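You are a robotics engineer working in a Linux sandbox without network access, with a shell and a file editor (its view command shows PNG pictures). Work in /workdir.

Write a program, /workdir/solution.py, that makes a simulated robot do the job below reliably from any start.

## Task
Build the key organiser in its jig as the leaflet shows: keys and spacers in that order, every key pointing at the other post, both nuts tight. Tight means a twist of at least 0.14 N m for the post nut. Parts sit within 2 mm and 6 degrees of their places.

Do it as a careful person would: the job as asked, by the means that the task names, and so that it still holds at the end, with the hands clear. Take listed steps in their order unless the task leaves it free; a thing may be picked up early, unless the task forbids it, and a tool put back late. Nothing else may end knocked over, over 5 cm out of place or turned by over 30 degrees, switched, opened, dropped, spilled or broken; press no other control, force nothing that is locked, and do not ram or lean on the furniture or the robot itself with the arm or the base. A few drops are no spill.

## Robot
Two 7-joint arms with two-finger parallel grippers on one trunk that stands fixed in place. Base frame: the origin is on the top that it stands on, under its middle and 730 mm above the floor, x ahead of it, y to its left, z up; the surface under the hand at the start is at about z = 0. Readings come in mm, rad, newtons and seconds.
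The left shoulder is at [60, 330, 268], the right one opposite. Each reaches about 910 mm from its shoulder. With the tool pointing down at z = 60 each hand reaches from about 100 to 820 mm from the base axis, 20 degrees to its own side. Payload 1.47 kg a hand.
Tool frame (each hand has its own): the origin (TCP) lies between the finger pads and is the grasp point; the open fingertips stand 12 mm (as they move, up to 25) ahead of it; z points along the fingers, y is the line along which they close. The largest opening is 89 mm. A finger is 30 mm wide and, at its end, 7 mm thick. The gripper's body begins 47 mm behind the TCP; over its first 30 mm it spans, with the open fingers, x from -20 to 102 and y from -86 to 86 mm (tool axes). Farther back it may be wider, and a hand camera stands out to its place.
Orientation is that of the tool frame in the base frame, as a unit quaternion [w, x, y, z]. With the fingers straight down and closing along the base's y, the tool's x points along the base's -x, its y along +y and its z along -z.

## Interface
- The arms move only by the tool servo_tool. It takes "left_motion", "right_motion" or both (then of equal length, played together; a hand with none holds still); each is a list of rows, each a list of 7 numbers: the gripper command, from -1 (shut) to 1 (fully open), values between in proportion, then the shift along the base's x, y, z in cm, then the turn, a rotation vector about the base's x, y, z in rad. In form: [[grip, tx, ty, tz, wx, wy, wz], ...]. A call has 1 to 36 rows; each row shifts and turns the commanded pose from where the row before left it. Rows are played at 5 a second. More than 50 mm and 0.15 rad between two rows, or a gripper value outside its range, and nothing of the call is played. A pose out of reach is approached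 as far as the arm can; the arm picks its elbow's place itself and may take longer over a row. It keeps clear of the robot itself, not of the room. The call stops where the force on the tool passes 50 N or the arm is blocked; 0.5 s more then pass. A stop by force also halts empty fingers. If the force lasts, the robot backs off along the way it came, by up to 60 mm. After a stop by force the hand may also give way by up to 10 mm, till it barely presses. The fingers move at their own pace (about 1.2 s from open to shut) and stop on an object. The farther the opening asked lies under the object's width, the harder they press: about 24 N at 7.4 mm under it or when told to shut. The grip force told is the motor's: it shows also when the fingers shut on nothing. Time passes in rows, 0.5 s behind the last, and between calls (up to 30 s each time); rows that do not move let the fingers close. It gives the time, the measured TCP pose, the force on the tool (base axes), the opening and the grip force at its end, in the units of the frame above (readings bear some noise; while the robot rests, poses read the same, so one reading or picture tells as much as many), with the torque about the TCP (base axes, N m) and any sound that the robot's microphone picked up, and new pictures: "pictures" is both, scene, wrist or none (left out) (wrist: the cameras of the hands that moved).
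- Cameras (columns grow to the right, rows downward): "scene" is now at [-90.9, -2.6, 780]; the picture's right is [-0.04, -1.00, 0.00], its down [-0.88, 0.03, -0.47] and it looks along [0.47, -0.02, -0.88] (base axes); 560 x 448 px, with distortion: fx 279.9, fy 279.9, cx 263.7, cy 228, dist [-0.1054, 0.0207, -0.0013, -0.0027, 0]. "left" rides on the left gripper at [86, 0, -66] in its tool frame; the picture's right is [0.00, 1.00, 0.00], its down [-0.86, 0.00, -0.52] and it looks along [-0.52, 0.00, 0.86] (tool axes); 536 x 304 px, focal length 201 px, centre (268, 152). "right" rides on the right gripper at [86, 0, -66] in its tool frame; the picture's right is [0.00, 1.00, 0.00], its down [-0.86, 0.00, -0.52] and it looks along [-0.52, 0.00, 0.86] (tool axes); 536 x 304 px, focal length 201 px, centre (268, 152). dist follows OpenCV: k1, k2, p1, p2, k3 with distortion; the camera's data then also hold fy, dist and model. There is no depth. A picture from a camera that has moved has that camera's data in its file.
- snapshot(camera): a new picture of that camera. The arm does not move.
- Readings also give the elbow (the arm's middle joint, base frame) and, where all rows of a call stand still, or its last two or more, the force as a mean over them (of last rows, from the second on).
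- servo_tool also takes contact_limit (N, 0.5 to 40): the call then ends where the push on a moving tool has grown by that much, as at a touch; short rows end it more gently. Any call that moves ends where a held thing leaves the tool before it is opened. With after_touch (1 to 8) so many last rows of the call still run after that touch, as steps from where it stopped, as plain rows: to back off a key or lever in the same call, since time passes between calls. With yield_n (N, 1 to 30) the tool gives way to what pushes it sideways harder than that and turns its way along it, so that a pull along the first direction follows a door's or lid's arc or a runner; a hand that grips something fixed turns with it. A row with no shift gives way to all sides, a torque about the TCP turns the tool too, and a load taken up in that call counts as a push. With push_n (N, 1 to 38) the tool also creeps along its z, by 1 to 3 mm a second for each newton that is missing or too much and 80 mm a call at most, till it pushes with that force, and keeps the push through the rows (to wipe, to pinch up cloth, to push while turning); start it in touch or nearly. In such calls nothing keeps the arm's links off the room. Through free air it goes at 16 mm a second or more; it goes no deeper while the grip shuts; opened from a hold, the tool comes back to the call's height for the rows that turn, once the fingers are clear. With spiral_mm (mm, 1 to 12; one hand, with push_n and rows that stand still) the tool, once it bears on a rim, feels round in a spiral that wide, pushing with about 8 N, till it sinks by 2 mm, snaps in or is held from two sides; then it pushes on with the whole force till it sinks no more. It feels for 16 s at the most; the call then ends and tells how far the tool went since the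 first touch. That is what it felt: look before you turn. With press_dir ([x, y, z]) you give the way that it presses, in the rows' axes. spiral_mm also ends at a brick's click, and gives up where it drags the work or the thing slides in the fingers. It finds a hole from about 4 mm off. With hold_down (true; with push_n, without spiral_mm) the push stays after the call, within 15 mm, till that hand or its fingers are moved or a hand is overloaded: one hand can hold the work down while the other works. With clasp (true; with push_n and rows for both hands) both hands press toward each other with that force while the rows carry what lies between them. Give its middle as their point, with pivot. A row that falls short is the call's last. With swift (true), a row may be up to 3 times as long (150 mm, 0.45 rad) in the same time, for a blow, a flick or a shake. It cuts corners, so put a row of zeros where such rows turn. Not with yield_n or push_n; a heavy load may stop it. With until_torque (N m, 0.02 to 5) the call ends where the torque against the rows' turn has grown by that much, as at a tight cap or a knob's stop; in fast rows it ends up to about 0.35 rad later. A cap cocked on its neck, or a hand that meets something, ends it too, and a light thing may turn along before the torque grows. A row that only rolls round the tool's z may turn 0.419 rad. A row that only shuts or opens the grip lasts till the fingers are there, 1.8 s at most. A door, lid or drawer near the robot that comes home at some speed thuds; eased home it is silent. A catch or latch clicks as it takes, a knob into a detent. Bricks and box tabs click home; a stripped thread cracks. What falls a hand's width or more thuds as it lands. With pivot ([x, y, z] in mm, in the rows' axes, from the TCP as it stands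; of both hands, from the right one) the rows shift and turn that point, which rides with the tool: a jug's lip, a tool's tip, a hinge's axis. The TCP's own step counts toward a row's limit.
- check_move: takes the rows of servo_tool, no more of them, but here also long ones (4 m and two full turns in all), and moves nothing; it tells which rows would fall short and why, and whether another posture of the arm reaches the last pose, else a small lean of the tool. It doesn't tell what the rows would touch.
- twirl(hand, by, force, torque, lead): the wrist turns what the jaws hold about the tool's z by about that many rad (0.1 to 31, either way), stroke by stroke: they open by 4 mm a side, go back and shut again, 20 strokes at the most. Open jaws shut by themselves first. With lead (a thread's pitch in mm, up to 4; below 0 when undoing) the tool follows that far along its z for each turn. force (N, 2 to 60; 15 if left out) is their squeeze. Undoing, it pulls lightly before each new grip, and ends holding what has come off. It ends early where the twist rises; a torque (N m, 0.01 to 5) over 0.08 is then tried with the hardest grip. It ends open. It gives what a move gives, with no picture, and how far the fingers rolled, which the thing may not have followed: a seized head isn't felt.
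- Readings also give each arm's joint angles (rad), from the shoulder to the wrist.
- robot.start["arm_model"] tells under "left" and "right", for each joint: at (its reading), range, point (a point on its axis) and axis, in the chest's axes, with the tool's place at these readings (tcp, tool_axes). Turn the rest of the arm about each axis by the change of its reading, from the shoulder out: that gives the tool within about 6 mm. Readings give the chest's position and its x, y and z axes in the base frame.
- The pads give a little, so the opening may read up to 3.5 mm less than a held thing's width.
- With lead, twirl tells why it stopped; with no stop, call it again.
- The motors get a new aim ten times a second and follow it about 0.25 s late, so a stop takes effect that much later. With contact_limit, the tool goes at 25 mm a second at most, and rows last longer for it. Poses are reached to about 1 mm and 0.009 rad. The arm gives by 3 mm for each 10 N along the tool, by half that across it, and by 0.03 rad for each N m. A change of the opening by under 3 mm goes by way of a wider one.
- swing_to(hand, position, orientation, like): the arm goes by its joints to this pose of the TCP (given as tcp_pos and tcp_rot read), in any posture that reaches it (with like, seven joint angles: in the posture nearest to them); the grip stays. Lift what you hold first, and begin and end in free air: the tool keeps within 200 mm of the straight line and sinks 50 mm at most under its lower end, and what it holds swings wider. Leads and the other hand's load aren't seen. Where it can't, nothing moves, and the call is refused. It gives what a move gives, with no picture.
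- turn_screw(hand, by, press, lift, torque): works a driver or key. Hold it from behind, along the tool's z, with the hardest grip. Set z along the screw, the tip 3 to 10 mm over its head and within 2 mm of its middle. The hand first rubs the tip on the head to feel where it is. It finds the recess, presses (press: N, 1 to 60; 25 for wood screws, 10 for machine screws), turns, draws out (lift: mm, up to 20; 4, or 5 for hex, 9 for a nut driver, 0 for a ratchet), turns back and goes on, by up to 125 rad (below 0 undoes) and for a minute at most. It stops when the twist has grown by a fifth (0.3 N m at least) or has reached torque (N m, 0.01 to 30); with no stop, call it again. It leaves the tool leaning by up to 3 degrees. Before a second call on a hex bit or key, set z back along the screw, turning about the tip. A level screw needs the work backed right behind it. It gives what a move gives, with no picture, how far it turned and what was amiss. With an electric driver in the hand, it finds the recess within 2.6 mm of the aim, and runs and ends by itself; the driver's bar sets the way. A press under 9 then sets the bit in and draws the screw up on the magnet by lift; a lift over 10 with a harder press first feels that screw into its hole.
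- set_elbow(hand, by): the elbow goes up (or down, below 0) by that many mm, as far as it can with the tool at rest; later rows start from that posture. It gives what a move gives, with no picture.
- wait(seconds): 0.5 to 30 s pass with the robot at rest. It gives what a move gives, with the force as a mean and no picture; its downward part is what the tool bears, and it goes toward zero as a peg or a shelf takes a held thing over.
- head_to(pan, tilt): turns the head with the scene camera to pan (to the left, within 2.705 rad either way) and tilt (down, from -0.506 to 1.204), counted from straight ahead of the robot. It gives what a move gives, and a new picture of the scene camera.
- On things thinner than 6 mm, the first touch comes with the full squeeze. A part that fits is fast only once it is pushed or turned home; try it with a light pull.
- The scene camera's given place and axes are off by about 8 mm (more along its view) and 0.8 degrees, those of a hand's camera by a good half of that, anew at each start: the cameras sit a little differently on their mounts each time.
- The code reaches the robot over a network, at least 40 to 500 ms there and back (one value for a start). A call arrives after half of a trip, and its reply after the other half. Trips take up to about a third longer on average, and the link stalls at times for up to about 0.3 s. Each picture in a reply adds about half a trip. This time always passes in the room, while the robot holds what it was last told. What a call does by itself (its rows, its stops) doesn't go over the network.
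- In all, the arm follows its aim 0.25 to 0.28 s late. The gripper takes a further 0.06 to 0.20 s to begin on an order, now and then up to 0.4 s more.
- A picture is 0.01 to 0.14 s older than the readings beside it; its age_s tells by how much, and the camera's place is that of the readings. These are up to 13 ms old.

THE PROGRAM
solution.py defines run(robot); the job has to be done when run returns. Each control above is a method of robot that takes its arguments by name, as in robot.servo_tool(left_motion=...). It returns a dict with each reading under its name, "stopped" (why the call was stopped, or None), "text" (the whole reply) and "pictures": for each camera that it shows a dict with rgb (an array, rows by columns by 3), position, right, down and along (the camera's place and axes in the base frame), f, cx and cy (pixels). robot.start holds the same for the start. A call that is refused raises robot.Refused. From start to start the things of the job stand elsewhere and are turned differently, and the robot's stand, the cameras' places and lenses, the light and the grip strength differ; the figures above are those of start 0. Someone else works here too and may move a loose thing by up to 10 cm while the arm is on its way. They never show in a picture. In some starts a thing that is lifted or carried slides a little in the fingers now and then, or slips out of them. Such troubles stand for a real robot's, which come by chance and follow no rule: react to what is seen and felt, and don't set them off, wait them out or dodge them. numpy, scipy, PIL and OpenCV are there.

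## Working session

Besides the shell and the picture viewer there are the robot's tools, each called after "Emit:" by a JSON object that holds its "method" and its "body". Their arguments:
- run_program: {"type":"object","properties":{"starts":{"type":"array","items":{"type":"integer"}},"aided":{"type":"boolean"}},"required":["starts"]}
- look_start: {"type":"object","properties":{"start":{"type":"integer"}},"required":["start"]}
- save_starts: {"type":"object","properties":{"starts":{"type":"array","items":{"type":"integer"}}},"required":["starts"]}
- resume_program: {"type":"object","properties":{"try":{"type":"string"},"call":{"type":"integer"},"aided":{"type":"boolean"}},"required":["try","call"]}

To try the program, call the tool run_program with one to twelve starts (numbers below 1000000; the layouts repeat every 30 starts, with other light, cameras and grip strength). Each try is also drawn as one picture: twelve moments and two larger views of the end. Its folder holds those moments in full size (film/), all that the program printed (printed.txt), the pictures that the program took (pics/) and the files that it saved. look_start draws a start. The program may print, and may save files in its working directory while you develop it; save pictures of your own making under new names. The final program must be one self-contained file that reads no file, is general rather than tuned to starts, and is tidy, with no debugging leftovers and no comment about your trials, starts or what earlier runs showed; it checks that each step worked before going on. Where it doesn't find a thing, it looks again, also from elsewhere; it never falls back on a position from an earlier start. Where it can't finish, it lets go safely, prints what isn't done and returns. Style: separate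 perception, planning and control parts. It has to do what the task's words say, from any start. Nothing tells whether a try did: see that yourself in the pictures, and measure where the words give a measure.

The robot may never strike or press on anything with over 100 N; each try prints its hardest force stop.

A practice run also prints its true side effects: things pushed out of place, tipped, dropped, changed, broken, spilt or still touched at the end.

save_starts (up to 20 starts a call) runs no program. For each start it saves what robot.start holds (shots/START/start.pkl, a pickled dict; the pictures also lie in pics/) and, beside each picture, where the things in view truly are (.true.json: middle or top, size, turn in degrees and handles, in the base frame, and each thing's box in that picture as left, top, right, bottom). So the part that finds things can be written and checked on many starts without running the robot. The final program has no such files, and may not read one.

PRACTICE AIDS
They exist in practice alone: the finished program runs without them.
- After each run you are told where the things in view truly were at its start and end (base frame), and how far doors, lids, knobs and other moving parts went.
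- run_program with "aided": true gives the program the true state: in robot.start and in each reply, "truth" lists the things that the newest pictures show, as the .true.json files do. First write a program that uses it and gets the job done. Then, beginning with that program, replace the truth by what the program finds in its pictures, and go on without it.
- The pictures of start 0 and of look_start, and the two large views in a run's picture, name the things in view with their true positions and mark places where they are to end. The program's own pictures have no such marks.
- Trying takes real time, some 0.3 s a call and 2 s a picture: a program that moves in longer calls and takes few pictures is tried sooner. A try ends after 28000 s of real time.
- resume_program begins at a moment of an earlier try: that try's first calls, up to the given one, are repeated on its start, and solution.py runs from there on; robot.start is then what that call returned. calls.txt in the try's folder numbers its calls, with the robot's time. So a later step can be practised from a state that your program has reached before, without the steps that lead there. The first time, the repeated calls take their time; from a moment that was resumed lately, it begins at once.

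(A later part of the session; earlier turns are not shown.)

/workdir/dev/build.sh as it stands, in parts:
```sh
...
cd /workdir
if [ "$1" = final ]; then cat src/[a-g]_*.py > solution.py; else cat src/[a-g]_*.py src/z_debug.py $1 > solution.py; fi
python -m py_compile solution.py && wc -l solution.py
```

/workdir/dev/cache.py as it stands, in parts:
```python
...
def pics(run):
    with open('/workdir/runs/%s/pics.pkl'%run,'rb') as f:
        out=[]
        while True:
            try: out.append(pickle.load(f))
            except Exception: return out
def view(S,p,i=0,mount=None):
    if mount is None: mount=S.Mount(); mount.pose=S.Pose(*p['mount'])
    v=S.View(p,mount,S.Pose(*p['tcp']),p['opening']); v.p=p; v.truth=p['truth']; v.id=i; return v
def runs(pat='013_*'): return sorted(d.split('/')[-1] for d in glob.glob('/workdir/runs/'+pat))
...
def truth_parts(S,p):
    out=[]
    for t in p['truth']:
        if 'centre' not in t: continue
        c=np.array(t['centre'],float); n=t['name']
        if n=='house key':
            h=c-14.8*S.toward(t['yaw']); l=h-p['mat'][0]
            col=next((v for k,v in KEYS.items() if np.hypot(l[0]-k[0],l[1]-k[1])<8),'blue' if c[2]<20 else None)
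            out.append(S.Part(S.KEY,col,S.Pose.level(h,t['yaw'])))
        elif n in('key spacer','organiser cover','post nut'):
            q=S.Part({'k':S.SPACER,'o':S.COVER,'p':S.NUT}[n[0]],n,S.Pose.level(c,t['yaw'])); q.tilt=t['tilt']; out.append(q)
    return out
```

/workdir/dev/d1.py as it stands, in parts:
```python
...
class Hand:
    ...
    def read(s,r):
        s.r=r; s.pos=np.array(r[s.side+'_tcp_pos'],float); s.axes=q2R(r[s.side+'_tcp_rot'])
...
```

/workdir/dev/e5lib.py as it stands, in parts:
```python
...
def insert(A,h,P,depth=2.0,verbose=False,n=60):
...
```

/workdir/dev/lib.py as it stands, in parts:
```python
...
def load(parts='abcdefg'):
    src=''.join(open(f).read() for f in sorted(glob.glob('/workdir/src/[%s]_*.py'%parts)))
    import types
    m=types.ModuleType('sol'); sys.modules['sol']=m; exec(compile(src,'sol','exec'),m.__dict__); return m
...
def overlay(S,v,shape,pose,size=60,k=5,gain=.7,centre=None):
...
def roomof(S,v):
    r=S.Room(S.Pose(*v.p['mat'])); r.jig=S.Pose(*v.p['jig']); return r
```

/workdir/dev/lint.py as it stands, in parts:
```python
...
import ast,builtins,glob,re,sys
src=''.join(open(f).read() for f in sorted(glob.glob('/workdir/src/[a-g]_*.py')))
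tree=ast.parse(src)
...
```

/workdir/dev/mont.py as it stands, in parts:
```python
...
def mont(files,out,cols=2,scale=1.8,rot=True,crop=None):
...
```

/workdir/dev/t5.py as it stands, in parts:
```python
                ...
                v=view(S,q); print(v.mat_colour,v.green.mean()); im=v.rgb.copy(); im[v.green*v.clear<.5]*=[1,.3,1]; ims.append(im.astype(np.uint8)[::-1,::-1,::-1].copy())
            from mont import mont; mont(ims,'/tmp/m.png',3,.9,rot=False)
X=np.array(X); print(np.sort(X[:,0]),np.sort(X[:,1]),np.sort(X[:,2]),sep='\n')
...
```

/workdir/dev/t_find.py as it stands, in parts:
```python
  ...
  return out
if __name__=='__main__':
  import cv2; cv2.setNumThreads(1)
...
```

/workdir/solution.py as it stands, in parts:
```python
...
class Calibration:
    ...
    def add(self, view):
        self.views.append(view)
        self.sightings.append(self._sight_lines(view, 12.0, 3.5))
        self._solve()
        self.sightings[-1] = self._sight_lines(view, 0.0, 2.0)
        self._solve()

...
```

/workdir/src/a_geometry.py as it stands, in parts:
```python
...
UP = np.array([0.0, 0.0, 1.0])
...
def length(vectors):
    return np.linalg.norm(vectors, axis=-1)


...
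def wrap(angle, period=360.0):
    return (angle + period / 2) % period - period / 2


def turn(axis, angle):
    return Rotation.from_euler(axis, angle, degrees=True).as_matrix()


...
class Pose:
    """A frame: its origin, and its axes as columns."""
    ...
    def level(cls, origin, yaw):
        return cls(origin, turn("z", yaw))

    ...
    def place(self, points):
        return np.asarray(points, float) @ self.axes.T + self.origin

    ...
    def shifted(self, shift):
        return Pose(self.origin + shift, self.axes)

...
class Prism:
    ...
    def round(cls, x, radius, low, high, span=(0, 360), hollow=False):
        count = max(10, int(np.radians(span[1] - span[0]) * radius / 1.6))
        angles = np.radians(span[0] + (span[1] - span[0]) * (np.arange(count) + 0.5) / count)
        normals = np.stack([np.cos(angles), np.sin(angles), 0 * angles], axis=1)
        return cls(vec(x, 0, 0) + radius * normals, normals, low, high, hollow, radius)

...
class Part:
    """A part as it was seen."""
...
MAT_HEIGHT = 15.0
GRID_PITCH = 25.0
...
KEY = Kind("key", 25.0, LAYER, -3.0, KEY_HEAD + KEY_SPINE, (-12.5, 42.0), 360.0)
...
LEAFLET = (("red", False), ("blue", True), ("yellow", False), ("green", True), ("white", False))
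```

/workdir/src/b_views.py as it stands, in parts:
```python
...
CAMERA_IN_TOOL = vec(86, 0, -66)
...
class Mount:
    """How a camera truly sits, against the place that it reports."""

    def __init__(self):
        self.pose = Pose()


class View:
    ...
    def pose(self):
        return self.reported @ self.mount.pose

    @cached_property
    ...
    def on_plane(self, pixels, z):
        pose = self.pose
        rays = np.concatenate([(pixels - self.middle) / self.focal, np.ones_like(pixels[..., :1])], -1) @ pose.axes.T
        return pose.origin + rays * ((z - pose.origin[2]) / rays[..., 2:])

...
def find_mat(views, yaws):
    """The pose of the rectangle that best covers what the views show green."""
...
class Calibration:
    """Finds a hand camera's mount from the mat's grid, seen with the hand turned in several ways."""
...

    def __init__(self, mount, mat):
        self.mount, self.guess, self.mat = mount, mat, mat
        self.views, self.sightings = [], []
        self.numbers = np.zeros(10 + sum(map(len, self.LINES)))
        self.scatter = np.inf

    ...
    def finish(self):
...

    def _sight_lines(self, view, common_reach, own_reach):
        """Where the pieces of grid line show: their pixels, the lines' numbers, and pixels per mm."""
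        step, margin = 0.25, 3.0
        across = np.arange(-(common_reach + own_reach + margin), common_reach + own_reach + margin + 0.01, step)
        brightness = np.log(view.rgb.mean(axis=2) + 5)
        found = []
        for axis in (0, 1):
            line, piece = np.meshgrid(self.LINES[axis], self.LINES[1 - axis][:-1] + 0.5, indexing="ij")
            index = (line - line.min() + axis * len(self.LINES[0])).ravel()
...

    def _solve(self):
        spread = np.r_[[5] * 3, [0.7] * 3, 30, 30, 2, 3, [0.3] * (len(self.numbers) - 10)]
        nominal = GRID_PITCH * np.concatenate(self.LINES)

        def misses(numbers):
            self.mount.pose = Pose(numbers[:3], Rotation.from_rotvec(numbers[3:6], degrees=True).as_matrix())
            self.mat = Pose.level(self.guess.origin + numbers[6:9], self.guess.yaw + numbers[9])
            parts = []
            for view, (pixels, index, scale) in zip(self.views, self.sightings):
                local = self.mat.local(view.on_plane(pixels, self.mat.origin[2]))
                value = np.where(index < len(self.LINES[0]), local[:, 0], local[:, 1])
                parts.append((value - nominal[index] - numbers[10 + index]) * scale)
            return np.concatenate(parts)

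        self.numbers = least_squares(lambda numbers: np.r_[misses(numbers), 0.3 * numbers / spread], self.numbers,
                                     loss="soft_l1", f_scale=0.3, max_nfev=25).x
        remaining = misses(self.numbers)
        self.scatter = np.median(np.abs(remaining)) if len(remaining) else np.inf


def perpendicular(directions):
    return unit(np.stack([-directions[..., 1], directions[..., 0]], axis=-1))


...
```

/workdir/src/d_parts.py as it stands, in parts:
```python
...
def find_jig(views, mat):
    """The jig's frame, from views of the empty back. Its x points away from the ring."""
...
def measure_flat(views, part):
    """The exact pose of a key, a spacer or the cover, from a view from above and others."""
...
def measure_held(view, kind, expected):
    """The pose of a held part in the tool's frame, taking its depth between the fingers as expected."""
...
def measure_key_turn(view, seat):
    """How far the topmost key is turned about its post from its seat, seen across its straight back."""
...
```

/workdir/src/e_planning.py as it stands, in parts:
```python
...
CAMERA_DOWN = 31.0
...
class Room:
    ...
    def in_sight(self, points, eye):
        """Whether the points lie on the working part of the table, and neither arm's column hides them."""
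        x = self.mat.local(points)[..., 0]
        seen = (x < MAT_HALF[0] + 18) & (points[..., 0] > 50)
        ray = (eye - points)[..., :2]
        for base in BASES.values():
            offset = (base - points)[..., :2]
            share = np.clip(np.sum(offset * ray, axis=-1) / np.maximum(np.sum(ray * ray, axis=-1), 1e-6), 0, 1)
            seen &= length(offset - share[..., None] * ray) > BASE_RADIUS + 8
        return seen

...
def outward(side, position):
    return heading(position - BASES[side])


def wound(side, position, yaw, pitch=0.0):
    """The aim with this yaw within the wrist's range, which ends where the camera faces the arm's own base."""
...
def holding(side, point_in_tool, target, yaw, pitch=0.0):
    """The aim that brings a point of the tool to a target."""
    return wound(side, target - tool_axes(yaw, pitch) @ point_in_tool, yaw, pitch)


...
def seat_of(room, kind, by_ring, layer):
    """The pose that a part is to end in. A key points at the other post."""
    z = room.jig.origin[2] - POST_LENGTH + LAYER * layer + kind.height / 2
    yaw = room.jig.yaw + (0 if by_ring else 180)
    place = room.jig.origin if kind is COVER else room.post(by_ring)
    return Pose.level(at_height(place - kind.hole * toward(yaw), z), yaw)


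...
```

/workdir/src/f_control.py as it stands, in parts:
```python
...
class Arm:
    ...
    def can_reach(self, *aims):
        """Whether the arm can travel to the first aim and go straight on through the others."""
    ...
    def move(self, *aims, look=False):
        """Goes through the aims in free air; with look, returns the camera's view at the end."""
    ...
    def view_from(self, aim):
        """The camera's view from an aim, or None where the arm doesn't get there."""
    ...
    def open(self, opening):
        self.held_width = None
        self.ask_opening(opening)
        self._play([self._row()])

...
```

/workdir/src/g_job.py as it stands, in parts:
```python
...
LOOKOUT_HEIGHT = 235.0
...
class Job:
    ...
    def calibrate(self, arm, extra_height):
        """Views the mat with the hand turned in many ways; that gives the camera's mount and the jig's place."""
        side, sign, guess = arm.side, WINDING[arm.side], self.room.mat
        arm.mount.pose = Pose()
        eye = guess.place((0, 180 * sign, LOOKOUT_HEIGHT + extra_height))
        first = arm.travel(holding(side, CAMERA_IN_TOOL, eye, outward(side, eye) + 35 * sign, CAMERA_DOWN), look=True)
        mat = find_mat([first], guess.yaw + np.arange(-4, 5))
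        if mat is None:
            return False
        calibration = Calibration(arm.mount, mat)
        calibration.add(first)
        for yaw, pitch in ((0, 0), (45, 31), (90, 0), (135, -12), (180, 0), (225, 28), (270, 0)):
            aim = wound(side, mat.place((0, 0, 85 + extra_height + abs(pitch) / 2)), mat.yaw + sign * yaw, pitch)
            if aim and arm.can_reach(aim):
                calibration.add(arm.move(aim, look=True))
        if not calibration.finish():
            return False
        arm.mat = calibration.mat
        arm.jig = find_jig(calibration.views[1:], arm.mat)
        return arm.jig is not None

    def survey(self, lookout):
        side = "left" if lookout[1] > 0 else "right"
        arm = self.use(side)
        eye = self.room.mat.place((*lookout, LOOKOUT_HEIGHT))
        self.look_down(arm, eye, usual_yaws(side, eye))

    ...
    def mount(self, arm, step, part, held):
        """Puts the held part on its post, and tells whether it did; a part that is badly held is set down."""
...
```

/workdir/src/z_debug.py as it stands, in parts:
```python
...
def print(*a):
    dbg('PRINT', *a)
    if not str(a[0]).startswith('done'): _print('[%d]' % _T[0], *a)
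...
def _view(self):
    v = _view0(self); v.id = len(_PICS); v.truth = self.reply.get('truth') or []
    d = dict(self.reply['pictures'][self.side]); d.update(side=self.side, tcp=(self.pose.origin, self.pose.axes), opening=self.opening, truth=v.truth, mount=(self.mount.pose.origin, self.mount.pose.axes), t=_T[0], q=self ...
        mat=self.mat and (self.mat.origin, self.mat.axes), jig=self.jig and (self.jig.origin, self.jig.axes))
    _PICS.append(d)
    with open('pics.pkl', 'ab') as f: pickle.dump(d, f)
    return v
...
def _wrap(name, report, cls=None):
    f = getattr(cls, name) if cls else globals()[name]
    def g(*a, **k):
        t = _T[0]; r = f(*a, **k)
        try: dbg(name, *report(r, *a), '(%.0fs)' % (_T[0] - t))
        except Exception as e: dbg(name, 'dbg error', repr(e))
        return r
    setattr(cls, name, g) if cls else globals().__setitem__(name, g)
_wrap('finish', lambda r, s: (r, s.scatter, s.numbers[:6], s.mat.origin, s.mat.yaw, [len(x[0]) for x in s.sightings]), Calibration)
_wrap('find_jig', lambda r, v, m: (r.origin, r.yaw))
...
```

```bash
cd /workdir; sed -i 's/(points\[..., 0\] > 50)/(points[..., 0] > 80)/' src/e_planning.py; cat > dev/t_turn.py <<'E'
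import sys,re; sys.path.insert(0,'dev')
from cache import *; from mont import mont; import cv2
S=load(); ims=[]
for r in runs(sys.argv[1] if len(sys.argv)>1 else '013_*'):
    L=open('runs/%s/log.txt'%r).read(); P=pics(r); out=[]
    for m in re.finditer(r'measure_key_turn #(\d+) (\S+) score (\S+)',L):
        i=int(m[1]); v=view(S,P[i],i); room=roomof(S,v)
        keys=[t for t in v.truth if t['name']=='house key' and t['centre'][2]>35]
        if not keys: continue
        t=max(keys,key=lambda t:t['centre'][2]); layer=int(round((t['centre'][2]-41)/4))
        seat=S.seat_of(room,S.KEY,S.LEAFLET[layer][1],layer)
        a,s=S.measure_key_turn(v,seat); tr=S.wrap(t['yaw']-seat.yaw)
        out.append('L%d old %s new %.1f (%.2f) true %.1f'%(layer,m[2],a,s,tr))
        if abs(a-tr)>2.4 or layer==4:
            im=overlay(S,v,S.KEY.shape,seat,130,2.5,.9,seat.place((15,0,0))); cv2.putText(im,'%s#%d %.1f'%(r[9:],i,a),(2,12),0,.42,(0,255,255),1); ims.append(im)
    print(r,' | '.join(out))
if ims: mont(ims[:12],'/tmp/m.png',4,1,rot=False)
E
OMP_NUM_THREADS=1 python dev/t_turn.py
```

```text
013_start30 L0 old 2.0 new 1.5 (1.09) true 2.0 | L1 old 1.0 new 0.5 (1.26) true 1.0 | L2 old 0.0 new 0.0 (1.04) true 1.0
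013_start32 L0 old 0.0 new -0.5 (1.11) true 1.0
013_start33 L0 old 0.5 new 0.0 (1.09) true 1.0 | L1 old 2.5 new 2.0 (1.31) true 1.0 | L2 old -1.0 new -1.0 (1.03) true 1.0
013_start35 L0 old 1.0 new 0.5 (1.08) true 1.1
013_start38 L0 old 2.0 new 1.5 (1.09) true 1.0 | L1 old -1.0 new -1.0 (1.27) true -0.0 | L2 old 0.0 new 0.0 (1.05) true -0.0
013_start39 L0 old 0.5 new 0.5 (1.06) true 1.1 | L1 old 1.0 new 0.5 (1.30) true 2.1 | L2 old 3.5 new 3.0 (1.08) true 2.1
013_start41 L0 old -1.0 new -1.0 (1.10) true 0.9 | L1 old 2.0 new 1.5 (1.28) true 0.9 | L2 old -1.0 new -1.0 (0.97) true 0.9
013_start42 L0 old 2.0 new 1.5 (1.07) true -0.1 | L1 old 1.5 new 1.0 (1.31) true -0.1 | L2 old 1.0 new 1.0 (1.14) true -0.1 | L3 old 0.5 new 1.0 (1.26) true 0.9 | L4 old 12.0 new 1.0 (1.21) true 0.9 | L4 old 12.5 new -0.5 (1.21) true -0.1 | L4 old 12.0 new 1.5 (1.22) true -0.1
013_start43 L0 old 2.0 new 1.5 (1.05) true 1.0 | L1 old 1.0 new 0.5 (1.30) true -0.0 | L2 old 0.0 new 0.0 (1.05) true -0.0 | L3 old 0.5 new 0.0 (1.25) true 1.0 | L4 old 11.0 new 1.0 (1.20) true 1.0 | L4 old 11.5 new 1.5 (1.19) true -0.0 | L4 old 10.5 new 0.5 (1.19) true -0.0
013_start44 L0 old 1.0 new 0.5 (1.07) true 1.1 | L1 old 1.5 new 1.0 (1.29) true 1.1 | L2 old 0.5 new 1.0 (1.09) true 1.1
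013_start55 
013_start57 L0 old -1.0 new -1.5 (1.09) true 1.0 | L1 old 2.5 new 2.0 (1.29) true 1.0 | L2 old 0.0 new 0.0 (1.01) true 1.0
```

```bash
cd /workdir; cat > dev/t_cal.py <<'E'
import sys,re; sys.path.insert(0,'dev')
from cache import *; from multiprocessing import Pool
import cv2; cv2.setNumThreads(1)
def variant(zs):
    src=''.join(open(f).read() for f in sorted(glob.glob('/workdir/src/[a-g]_*.py')))
    src=re.sub(r'30, 30, [\d.]+, 3,','30, 30, %s, 3,'%zs,src)
    import types; m=types.ModuleType('sol'); sys.modules['sol']=m; exec(compile(src,'sol','exec'),m.__dict__); return m
def one(a):
    r,zs=a; S=variant(zs); P=pics(r); L=open('runs/%s/log.txt'%r).read(); out=[]; M={}
    for side in ('left','right'):
        Q=[(i,p) for i,p in enumerate(P) if p['side']==side and p['mat'] is None][:8]
        if len(Q)<5: continue
        mt=S.Mount(); V=[view(S,p,i,mt) for i,p in Q]
        C=S.Calibration(mt,S.find_mat(V[:1],np.arange(-4,5)))
        for v in V: C.add(v)
        ok=C.finish(); jig=S.find_jig(V[1:],C.mat); M[side]=mt
        B=np.array([round(C.mat.origin[0]/50)*50, round((C.mat.origin[1]+4)/50)*50-4])
        out.append(('jig',side,r,np.r_[jig.origin[:2]-B-(-5,0),jig.origin[2]-69.2,S.wrap(jig.yaw,180),C.scatter]))
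    for m in re.finditer(r'measure_flat #(\d+) (.+?) \[(.+?)\] (\S+)',L):
        i=int(m[1]); side=P[i]['side']
        if side not in M: continue
        V=[view(S,P[j],j,M[side]) for j in (i,i+1)]; c=np.array(m[3].split(),float)
        T=[q for q in truth_parts(S,V[1].p) if np.linalg.norm(q.pose.origin-c)<6]
        if not T: continue
        q=T[0]; f=S.measure_flat(V,S.Part(q.kind,'',S.Pose.level(c+(1,-1,0),float(m[4]))))
        out.append((q.kind.name,side,r,np.r_[f.pose.origin-q.pose.origin,0,f.score]))
    return zs,out
if __name__=='__main__':
    R=Pool(2).map(one,[(r,z) for r in runs('013_*') for z in sys.argv[1:]],1)
    for z in sys.argv[1:]:
        O=sum([o for zs,o in R if zs==z],[])
        for k in sorted({o[:2] for o in O}):
            A=np.array([o[3] for o in O if o[:2]==k]); print(z,k,len(A),'mean',A.mean(0),'sd',A.std(0))
E
OMP_NUM_THREADS=1 timeout 570 python dev/t_cal.py 2 0.005
```

```text
multiprocessing.pool.RemoteTraceback: 
"""
Traceback (most recent call last):
  File "/workdir/dev/t_cal.py", line 18, in one
    out.append(('jig',side,r,np.r_[jig.origin[:2]-B-(-5,0),jig.origin[2]-69.2,S.wrap(jig.yaw,180),C.scatter]))
                                   ^^^^^^^^^^
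AttributeError: 'NoneType' object has no attribute 'origin'
"""

The above exception was the direct cause of the following exception:

Traceback (most recent call last):
  File "/workdir/dev/t_cal.py", line 29, in <module>
    R=Pool(2).map(one,[(r,z) for r in runs('013_*') for z in sys.argv[1:]],1)
AttributeError: 'NoneType' object has no attribute 'origin'
```

```bash
cd /workdir; cut -c1-230 runs/013_start55/log.txt | head -20; python - <<'E'
p='dev/t_cal.py'; s=open(p).read()
s=s.replace("jig=S.find_jig(V[1:],C.mat); M[side]=mt\n","jig=S.find_jig(V[1:],C.mat); M[side]=mt\n        if jig is None or not ok: print('BAD',r,side,zs,ok,C.scatter,C.numbers[:10],[len(x[0]) for x in C.sightings],flush=True)\n        if jig is None: continue\n")
open(p,'w').write(s)
E
(OMP_NUM_THREADS=1 python dev/t_cal.py 2 0.005 > /tmp/cal.txt 2>&1 &) ; sleep 240; cat /tmp/cal.txt
```

```text
[  30.3] finish True 0.14 [-4.43  1.31  8.81  0.06 -0.07  0.15] [349.86 -54.55  14.35] 0.02 [219, 154, 50, 19, 50, 95, 81, 46] (0s)
[  30.3] find_jig dbg error AttributeError("'NoneType' object has no attribute 'origin'")
[  61.3] finish True 0.13 [-4.38  1.42  8.74  0.04 -0.07  0.1 ] [350.08 -54.52  14.52] 0.07 [233, 162, 50, 14, 52, 97, 43] (0s)
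[  61.3] find_jig dbg error AttributeError("'NoneType' object has no attribute 'origin'")
[  91.1] finish True 0.13 [-4.25  1.25  8.45  0.   -0.09  0.11] [350.02 -54.44  14.65] 0.05 [252, 184, 202, 13, 52, 103, 47] (0s)
[  91.1] find_jig dbg error AttributeError("'NoneType' object has no attribute 'origin'")
[  91.1] PRINT stopped: the left camera did not find the mat's grid and the jig
[  91.1] PRINT not done: find the work; put the red key on the far post (layer 1); put the spacer on the post by the ring (layer 1); put the blue key on the post by the ring (layer 2); put the spacer on the far post (layer 2); put
[ 104.8] END real 101.66
BAD 013_start35 left 2 False 0.35568343252444823 [ 16.92  -2.41  20.86   0.59  -0.28  -2.43   1.66   0.89 -25.6    2.4 ] [81, 85, 76, 47, 29, 101, 85, 49]
BAD 013_start35 left 0.005 True 0.256382501176596 [122.33  10.99   3.56   0.46   0.44  -1.41   3.7  116.08  -0.     1.54] [63, 87, 39, 30, 39, 44, 31, 7]
2 ('cover', 'left') 2 mean [ 0.39 -0.03  0.02  0.    0.76] sd [0.04 0.17 0.24 0.   0.  ]
2 ('jig', 'left') 11 mean [  0.16   0.26  -0.58 -24.53   0.12] sd [ 0.34  0.31  0.22 86.54  0.01]
2 ('jig', 'right') 11 mean [ 0.07  0.38  0.64 -8.14  0.12] sd [ 0.11  0.27  0.13 89.55  0.02]
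2 ('key', 'left') 35 mean [-0.1   0.21 -0.77  0.    0.69] sd [0.8  0.39 0.69 0.   0.15]
2 ('spacer', 'right') 33 mean [-0.03  0.33  0.77  0.    0.38] sd [0.21 0.24 0.52 0.   0.02]
0.005 ('cover', 'left') 2 mean [0.39 0.23 0.37 0.   0.76] sd [0.05 0.06 0.31 0.   0.  ]
0.005 ('jig', 'left') 11 mean [ 0.17  0.23 -0.01 57.22  0.13] sd [ 0.35  0.3   0.   69.38  0.02]
0.005 ('jig', 'right') 11 mean [ 0.07  0.36  0.01 24.5   0.14] sd [ 0.11  0.27  0.   86.51  0.02]
0.005 ('key', 'left') 35 mean [-1.21  0.39  0.9   0.    0.69] sd [5.29 0.83 5.79 0.   0.18]
0.005 ('spacer', 'right') 33 mean [-0.03  0.62  0.69  0.    0.38] sd [0.21 0.25 0.5  0.   0.02]
```

```bash
cd /workdir; grep -h "finish\|find_jig" runs/013_*/log.txt | cut -c1-170 | grep finish; cut -c1-200 runs/013_start35/log.txt | head -8
```

```text
[  37.4] finish True 0.1 [-0.57 -1.71 -4.26  0.46 -0.28 -0.29] [350.2   45.78  14.46] 0.07 [236, 161, 189, 112, 113, 176, 187, 112] (0s)
[  83.0] finish True 0.13 [ 2.81  1.04 -2.08  0.11 -0.16 -0.15] [349.97  46.43  15.62] -0.03 [240, 155, 176, 107, 110, 157, 182, 100] (0s)
[  32.1] finish True 0.12 [ 0.45  0.14 -0.18 -0.34  0.12 -0.08] [349.52  45.09  14.25] 0.08 [237, 158, 167, 104, 108, 151, 189, 107] (0s)
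[  70.3] finish True 0.16 [ 4.23 -0.78 -3.78 -0.18  0.63  0.21] [349.7   45.86  15.83] 0.02 [261, 154, 181, 112, 110, 165, 192, 110] (0s)
[  31.8] finish True 0.13 [-2.27  2.85 -8.36  0.27  0.31  0.12] [299.79 -53.63  14.29] -0.01 [213, 163, 181, 103, 107, 157, 172, 101] (0s)
[  68.2] finish True 0.12 [-2.08  0.04 -1.88 -0.46 -0.4  -0.39] [299.67 -54.38  15.58] 0.08 [264, 154, 180, 119, 110, 167, 194, 97] (0s)
[  33.0] finish True 0.22 [-32.05  -1.18  30.33   0.32   2.24  -3.51] [342.87 -46.23  14.41] 4.2 [75, 76, 26, 14, 26, 30, 35, 21] (0s)
[  66.4] finish True 0.13 [  3.42   0.63 -11.5    0.29   0.08   0.07] [300.21  -5.26  14.77] -0.01 [275, 182, 184, 118, 132, 201, 196, 102] (0s)
[ 102.2] finish True 0.12 [-1.35 -0.81  0.63 -0.08 -0.55 -0.  ] [299.91  -4.44  15.58] 0.01 [214, 152, 164, 120, 109, 157, 180, 104] (0s)
[  43.0] finish True 0.1 [-1.77  0.94  6.9  -0.14 -0.41 -0.06] [ 350.34 -104.16   14.27] 0.15 [212, 146, 72, 17, 101, 140, 170, 117] (0s)
[  88.5] finish True 0.11 [-5.02  4.81  1.55  0.28 -0.03 -0.27] [ 349.71 -104.02   15.75] 0.05 [233, 155, 163, 111, 111, 154, 173, 97] (0s)
[  39.6] finish True 0.12 [-0.6   5.65 -0.53 -0.    0.2   0.09] [300.38  46.2   14.31] 0.03 [231, 154, 163, 105, 106, 154, 180, 105] (0s)
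[  82.2] finish True 0.12 [-2.3   0.57 -1.67 -0.59 -0.07  0.03] [299.76  45.95  15.82] 0.02 [223, 153, 167, 112, 111, 162, 100] (0s)
[  33.5] finish True 0.11 [ 7.74 -1.79 -0.35  0.   -0.14 -0.24] [ 349.2  -104.5    14.87] 0.02 [213, 149, 170, 106, 119, 173, 177, 109] (0s)
[  72.2] finish True 0.09 [-2.59  0.78 -6.53 -0.39 -0.28 -0.48] [ 349.89 -104.51   15.59] 0.04 [243, 159, 167, 104, 120, 160, 200, 95] (0s)
[  31.2] finish True 0.14 [-1.89 -3.83 -5.55 -0.19  0.53  0.5 ] [300.22 -54.22  14.06] 0.1 [204, 144, 196, 112, 112, 167, 179, 112] (0s)
[  67.4] finish True 0.16 [ 3.39 -3.85  2.56 -0.31 -0.16 -0.19] [299.89 -53.41  15.67] 0.0 [243, 142, 180, 113, 103, 159, 194, 104] (0s)
[  35.8] finish True 0.12 [ 0.38 -4.36 -5.02  0.16  0.09 -0.3 ] [350.36  45.63  14.6 ] 0.11 [244, 167, 188, 113, 119, 175, 193, 113] (0s)
[  75.6] finish True 0.12 [ 5.66  1.68 -3.33 -0.11 -0.56  0.38] [349.74  46.01  15.72] 0.04 [242, 166, 176, 112, 114, 170, 102] (0s)
[  36.8] finish True 0.1 [ 4.2   3.06  0.85 -0.18 -0.42  0.19] [299.95  -4.37  14.62] 0.07 [234, 161, 170, 107, 111, 155, 178, 108] (0s)
[  80.2] finish True 0.11 [ 2.95 -2.67  4.82 -0.54 -0.31  0.61] [299.96  -3.8   15.47] -0.02 [231, 151, 172, 121, 109, 148, 185, 105] (0s)
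[  30.3] finish True 0.14 [-4.43  1.31  8.81  0.06 -0.07  0.15] [349.86 -54.55  14.35] 0.02 [219, 154, 50, 19, 50, 95, 81, 46] (0s)
[  61.3] finish True 0.13 [-4.38  1.42  8.74  0.04 -0.07  0.1 ] [350.08 -54.52  14.52] 0.07 [233, 162, 50, 14, 52, 97, 43] (0s)
[  91.1] finish True 0.13 [-4.25  1.25  8.45  0.   -0.09  0.11] [350.02 -54.44  14.65] 0.05 [252, 184, 202, 13, 52, 103, 47] (0s)
[  31.0] finish True 0.12 [-0.47 -1.18  1.33 -0.28 -0.5   0.02] [349.5   45.45  14.59] -0.07 [238, 158, 174, 110, 107, 162, 179, 117] (0s)
[  67.5] finish True 0.11 [ 2.06 -0.29 -6.76  0.41 -0.02  0.03] [349.81  45.85  15.36] 0.0 [228, 163, 187, 118, 118, 170, 190, 102] (0s)
[  33.0] finish True 0.22 [-32.05  -1.18  30.33   0.32   2.24  -3.51] [342.87 -46.23  14.41] 4.2 [75, 76, 26, 14, 26, 30, 35, 21] (0s)
[  33.0] find_jig dbg error AttributeError("'NoneType' object has no attribute 'origin'")
[  66.4] finish True 0.13 [  3.42   0.63 -11.5    0.29   0.08   0.07] [300.21  -5.26  14.77] -0.01 [275, 182, 184, 118, 132, 201, 196, 102] (0s)
[  66.4] find_jig [295.3   -4.36  68.97] 89.95 (0s)
[ 102.2] finish True 0.12 [-1.35 -0.81  0.63 -0.08 -0.55 -0.  ] [299.91  -4.44  15.58] 0.01 [214, 152, 164, 120, 109, 157, 180, 104] (0s)
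[ 102.2] find_jig [295.11  -3.81  69.78] 89.98 (0s)
[ 117.1] find_parts #24 white key [300 243] 0.76; red key [360 292] 0.68; yellow key [362 192] 0.76; nut [462  34] 0.26; nut [462  57] 0.29; nut [462  76] 0.23; nut [462  99] 0.21; nut [462 139] 0.24;
[ 122.3] find_parts #25 spacer [ 301 -276] 0.51; spacer [ 301 -222] 0.50; spacer [ 361 -305] 0.42; spacer [ 361 -249] 0.55; spacer [ 361 -195] 0.56; nut [ 140 -194] 1.00; nut [ 191 -278] 1.30 (0s)
```

```bash
cd /workdir; python - <<'E'
p='src/b_views.py'; s=open(p).read()
s=s.replace('''    """How a camera truly sits, against the place that it reports."""

    def __init__(self):
        self.pose = Pose()
''','''    """How a camera truly sits, against the place that it reports: in its own frame, and in height."""

    def __init__(self):
        self.pose, self.lift = Pose(), 0.0
''')
s=s.replace('''        return self.reported @ self.mount.pose
''','''        return (self.reported @ self.mount.pose).shifted(self.mount.lift * UP)
''')
a=s.index('    def __init__(self, mount, mat):'); b=s.index('    def _sight_lines(')
s=s[:a]+'''    def __init__(self, views, mat, depth):
        """The fit starts from a camera that sits so much farther along its view than it reports."""
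        self.views, self.mount, self.guess = views, views[0].mount, mat
        self.numbers = np.zeros(10 + sum(map(len, self.LINES)))
        self.numbers[2] = depth
        self.sightings = []
        self._take(self.numbers)
        for view in views:
            self.sightings.append(self._sight_lines(view, 12.0, 3.5))
            self._solve()
            self.sightings[-1] = self._sight_lines(view, 0.0, 2.0)
            self._solve()
        self.sightings = [self._sight_lines(view, 0.0, 1.5) for view in views]
        self._solve()
        self.support = int(np.sum(np.abs(self._misses(self.numbers)) < 0.3))

    def apply(self):
        """Sets the mount and returns the mat's pose, or None if the fit isn't sound."""
        self._take(self.numbers)
        outline = find_mat(self.views, [self.mat.yaw])
        lift = MAT_HEIGHT - self.mat.origin[2]
        if outline is None or self.support < 300 or length(self.numbers[:3]) > 25 or abs(lift) > 2.5:
            return None
        self.mount.lift = lift
        return self.mat.shifted(lift * UP) @ Pose(GRID_PITCH * np.round(self.mat.local(outline.origin) / GRID_PITCH))

'''+s[b:]
a=s.index('    def _solve(self):'); b=s.index('def perpendicular(')
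s=s[:a]+'''    def _take(self, numbers):
        """The numbers are the mount's shift and turn, the mat's shift and turn, and each line's own offset."""
        self.mount.pose = Pose(numbers[:3], Rotation.from_rotvec(numbers[3:6], degrees=True).as_matrix())
        self.mount.lift = 0.0
        self.mat = Pose.level(self.guess.origin + numbers[6:9], self.guess.yaw + numbers[9])

    def _misses(self, numbers):
        self._take(numbers)
        places = GRID_PITCH * np.concatenate(self.LINES) + numbers[10:]
        misses = []
        for view, (pixels, index, scale) in zip(self.views, self.sightings):
            local = self.mat.local(view.on_plane(pixels, self.mat.origin[2]))
            misses.append((np.where(index < len(self.LINES[0]), local[:, 0], local[:, 1]) - places[index]) * scale)
        return np.concatenate(misses)

    def _solve(self):
        spread = np.r_[[5] * 3, [0.7] * 3, 30, 30, 2, 3, [0.3] * (len(self.numbers) - 10)]
        self.numbers = least_squares(lambda numbers: np.r_[self._misses(numbers), 0.3 * numbers / spread],
                                     self.numbers, loss="soft_l1", f_scale=0.3, max_nfev=25).x
        self._take(self.numbers)


'''+s[b:]
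open(p,'w').write(s)

p='src/g_job.py'; s=open(p).read()
a=s.index('        arm.mount.pose = Pose()\n'); b=s.index('    def survey(')
s=s[:a]+'''        arm.mount = Mount()
        eye = guess.place((0, 180 * sign, LOOKOUT_HEIGHT + extra_height))
        views = [arm.view_from(holding(side, CAMERA_IN_TOOL, eye, outward(side, eye) + 35 * sign, CAMERA_DOWN))]
        mat = views[0] and find_mat(views, guess.yaw + np.arange(-4, 5))
        if mat is None:
            return False
        for yaw, pitch in ((0, 0), (45, 31), (90, 0), (135, -12), (180, 0), (225, 28), (270, 0)):
            aim = wound(side, mat.place((0, 0, 85 + extra_height + abs(pitch) / 2)), mat.yaw + sign * yaw, pitch)
            if aim and arm.can_reach(aim):
                views.append(arm.move(aim, look=True))
        arm.mat = max((Calibration(views, mat, depth) for depth in (0, -9, 9)), key=lambda fit: fit.support).apply()
        arm.jig = arm.mat and find_jig(views[1:], arm.mat)
        return arm.jig is not None

'''+s[b:]
open(p,'w').write(s)

p='src/z_debug.py'; s=open(p).read()
s=s.replace("_wrap('finish', lambda r, s: (r, s.scatter, s.numbers[:6], s.mat.origin, s.mat.yaw,","_wrap('apply', lambda r, s: (r and r.origin, s.support, s.numbers[:6], s.mat.origin, s.mat.yaw,")
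s=s.replace("mount=(self.mount.pose.origin, self.mount.pose.axes),","mount=(self.mount.pose.origin, self.mount.pose.axes), lift=self.mount.lift,")
open(p,'w').write(s)
p='dev/cache.py'; s=open(p).read()
s=s.replace("mount.pose=S.Pose(*p['mount'])","mount.pose=S.Pose(*p['mount']); mount.lift=p.get('lift',0.)")
open(p,'w').write(s)
E
cat > dev/t_cal.py <<'E'
import sys,re,time; sys.path.insert(0,'dev')
from cache import *; from multiprocessing import Pool
import cv2; cv2.setNumThreads(1)
S=load()
def one(r):
    P=pics(r); L=open('runs/%s/log.txt'%r).read(); out=[]; M={}
    for side in ('left','right'):
        Q=[(i,p) for i,p in enumerate(P) if p['side']==side and p['mat'] is None][:8]
        if len(Q)<5: continue
        mt=S.Mount(); V=[view(S,p,i,mt) for i,p in Q]; t=time.time()
        mat=S.find_mat(V[:1],np.arange(-4,5)); C=[S.Calibration(V,mat,d) for d in (0,-9,9)]; c=max(C,key=lambda c:c.support)
        mat=c.apply(); jig=mat and S.find_jig(V[1:],mat); M[side]=mt
        print(r,side,[x.support for x in C],c.numbers[:6],round(mt.lift,2),jig and jig.origin,'%.0fs'%(time.time()-t),flush=True)
        if jig is None: continue
        B=np.array([round(mat.origin[0]/50)*50, round((mat.origin[1]+4)/50)*50-4])
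        out.append(('jig',side,r,np.r_[jig.origin[:2]-B-(-5,0),jig.origin[2]-69.2,S.wrap(jig.yaw-90,180)]))
    for m in re.finditer(r'measure_flat #(\d+) (.+?) \[(.+?)\] (\S+)',L):
        i=int(m[1]); side=P[i]['side']
        if side not in M: continue
        V=[view(S,P[j],j,M[side]) for j in (i,i+1)]; c=np.array(m[3].split(),float)
        T=[q for q in truth_parts(S,V[1].p) if np.linalg.norm(q.pose.origin-c)<6]
        if not T: continue
        q=T[0]; f=S.measure_flat(V,S.Part(q.kind,'',S.Pose.level(c+(1,-1,0),float(m[4]))))
        out.append((q.kind.name,side,r,np.r_[f.pose.origin-q.pose.origin,f.score]))
    for m in re.finditer(r'measure_held #(\d+) (\w+) expected \[(.+?)\] (\S+) seen \[(.+?)\] (\S+)',L):
        i=int(m[1]); side=P[i]['side']; kind=getattr(S,m[2].upper()); e=np.array(m[3].split(),float); old=np.array(m[5].split(),float)
        v=view(S,P[i],i,M[side]); dz=M[side].lift
        exp=S.Pose(e-(0,0,dz),S.turn('z',float(m[4]))@S.turn('x',180)); f,sc=S.measure_held(v,kind,exp)
        out.append(('held '+m[2],side,r,np.r_[old[0]-e[0],f.origin[0]-e[0],sc]))
    return out
if __name__=='__main__':
    O=sum(Pool(2).map(one,runs('013_*'),1),[])
    for k in sorted({o[:2] for o in O}):
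        A=np.array([o[3] for o in O if o[:2]==k]); print(k,len(A),'mean',A.mean(0),'sd',A.std(0),'min',A.min(0),'max',A.max(0))
E
OMP_NUM_THREADS=1 timeout 570 python dev/t_cal.py
```

```text
013_start32 left [1076, 1079, 255] [ 0.45  0.15 -0.19 -0.33  0.12 -0.08] 0.75 [344.96  45.77  69.2 ] 10s
013_start30 left [1130, 1132, 257] [-0.57 -1.72 -4.26  0.46 -0.28 -0.29] 0.54 [345.4   46.16  69.2 ] 10s
013_start32 right [1066, 1067, 301] [ 4.23 -0.79 -3.77 -0.18  0.63  0.21] -0.82 [345.05  46.4   69.2 ] 9s
013_start30 right [1033, 1033, 964] [ 2.81  1.04 -2.09  0.11 -0.16 -0.15] -0.62 [345.2   46.74  69.2 ] 9s
013_start33 left [1118, 1130, 294] [-2.27  2.87 -8.38  0.28  0.31  0.12] 0.72 [294.76 -53.11  69.2 ] 10s
013_start35 left [251, 1122, 325] [  3.33   0.41 -11.16   0.28   0.1    0.03] 0.5 [295.25  -4.26  69.2 ] 9s
013_start35 right [1018, 1019, 1003] [-1.36 -0.81  0.63 -0.08 -0.55 -0.  ] -0.58 [295.1  -3.8  69.2] 7s
013_start33 right [1102, 1101, 944] [-2.08  0.06 -1.88 -0.46 -0.4  -0.39] -0.59 [294.99 -53.96  69.2 ] 10s
013_start38 left [1065, 911, 1066] [-1.76  0.93  6.91 -0.15 -0.41 -0.06] 0.75 [ 345.5  -103.63   69.2 ] 10s
013_start39 left [1064, 1064, 1058] [-0.6   5.63 -0.54 -0.01  0.21  0.09] 0.7 [295.48  46.79  69.2 ] 9s
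013_start39 right [889, 890, 293] [-2.29  0.55 -1.67 -0.59 -0.07  0.03] -0.8 [294.98  46.28  69.2 ] 7s
013_start38 right [1130, 388, 136] [-5.02  4.82  1.54  0.28 -0.03 -0.27] -0.77 [ 344.92 -103.6    69.2 ] 11s
013_start41 left [1077, 1078, 431] [ 7.74 -1.82 -0.35 -0.   -0.14 -0.24] 0.15 [ 344.48 -103.79   69.2 ] 8s
013_start42 left [1050, 1051, 211] [-1.89 -3.83 -5.54 -0.19  0.53  0.5 ] 0.94 [295.38 -53.81  69.2 ] 9s
013_start41 right [1200, 377, 1195] [-2.59  0.78 -6.53 -0.39 -0.27 -0.48] -0.59 [ 345.26 -104.07   69.2 ] 9s
013_start42 right [1000, 301, 985] [ 3.38 -3.87  2.56 -0.32 -0.16 -0.19] -0.66 [295.1 -53.1  69.2] 8s
013_start43 left [1137, 1137, 334] [ 0.38 -4.36 -4.99  0.16  0.08 -0.3 ] 0.41 [345.56  46.28  69.2 ] 8s
013_start44 left [1139, 1136, 1024] [ 4.21  3.07  0.86 -0.18 -0.42  0.19] 0.37 [295.21  -3.85  69.2 ] 7s
013_start43 right [956, 955, 677] [ 5.66  1.68 -3.33 -0.11 -0.56  0.38] -0.72 [344.93  46.53  69.2 ] 8s
013_start44 right [1038, 441, 1038] [ 2.95 -2.66  4.82 -0.54 -0.31  0.62] -0.48 [295.18  -3.45  69.2 ] 7s
013_start55 left [1018, 292, 1019] [-4.35  1.38  8.81  0.07 -0.09  0.16] 0.61 [345.23 -54.02  69.2 ] 8s
013_start57 left [1104, 1103, 849] [-0.47 -1.18  1.33 -0.28 -0.5   0.02] 0.41 [344.78  46.09  69.2 ] 11s
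013_start57 right [1159, 1172, 232] [ 2.06 -0.3  -6.76  0.41 -0.02  0.03] -0.35 [345.07  46.25  69.2 ] 7s
('cover', 'left') 2 mean [ 0.39 -0.03  0.7   0.76] sd [0.04 0.17 0.51 0.  ] min [ 0.34 -0.19  0.19  0.76] max [0.43 0.14 1.21 0.76]
('held cover', 'left') 2 mean [-0.83 -0.23  0.61] sd [0.16 0.8  0.03] min [-0.99 -1.02  0.58] max [-0.68  0.57  0.64]
('held key', 'left') 35 mean [0.07 0.09 0.53] sd [0.77 0.74 0.03] min [-2.01 -1.83  0.47] max [1.59 1.52 0.6 ]
('held nut', 'right') 4 mean [0.47 0.49 0.34] sd [0.12 0.11 0.06] min [0.32 0.33 0.28] max [0.64 0.64 0.41]
('held spacer', 'right') 33 mean [-0.11 -0.11  0.45] sd [0.42 0.42 0.05] min [-1.06 -1.07  0.31] max [0.61 0.61 0.52]
('jig', 'left') 12 mean [0.16 0.22 0.   0.01] sd [0.33 0.33 0.   0.07] min [-0.52 -0.26  0.   -0.12] max [0.56 0.89 0.   0.11]
('jig', 'right') 11 mean [0.07 0.38 0.   0.04] sd [0.11 0.27 0.   0.09] min [-0.08 -0.07  0.   -0.08] max [0.26 0.9  0.   0.18]
('key', 'left') 35 mean [ 0.07  0.16 -0.07  0.73] sd [0.38 0.39 0.45 0.07] min [-0.83 -0.73 -1.01  0.54] max [0.72 0.89 0.89 0.8 ]
('spacer', 'right') 33 mean [-0.03  0.33  0.14  0.38] sd [0.21 0.23 0.48 0.02] min [-0.43 -0.12 -1.33  0.35] max [0.37 0.77 0.95 0.43]
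```

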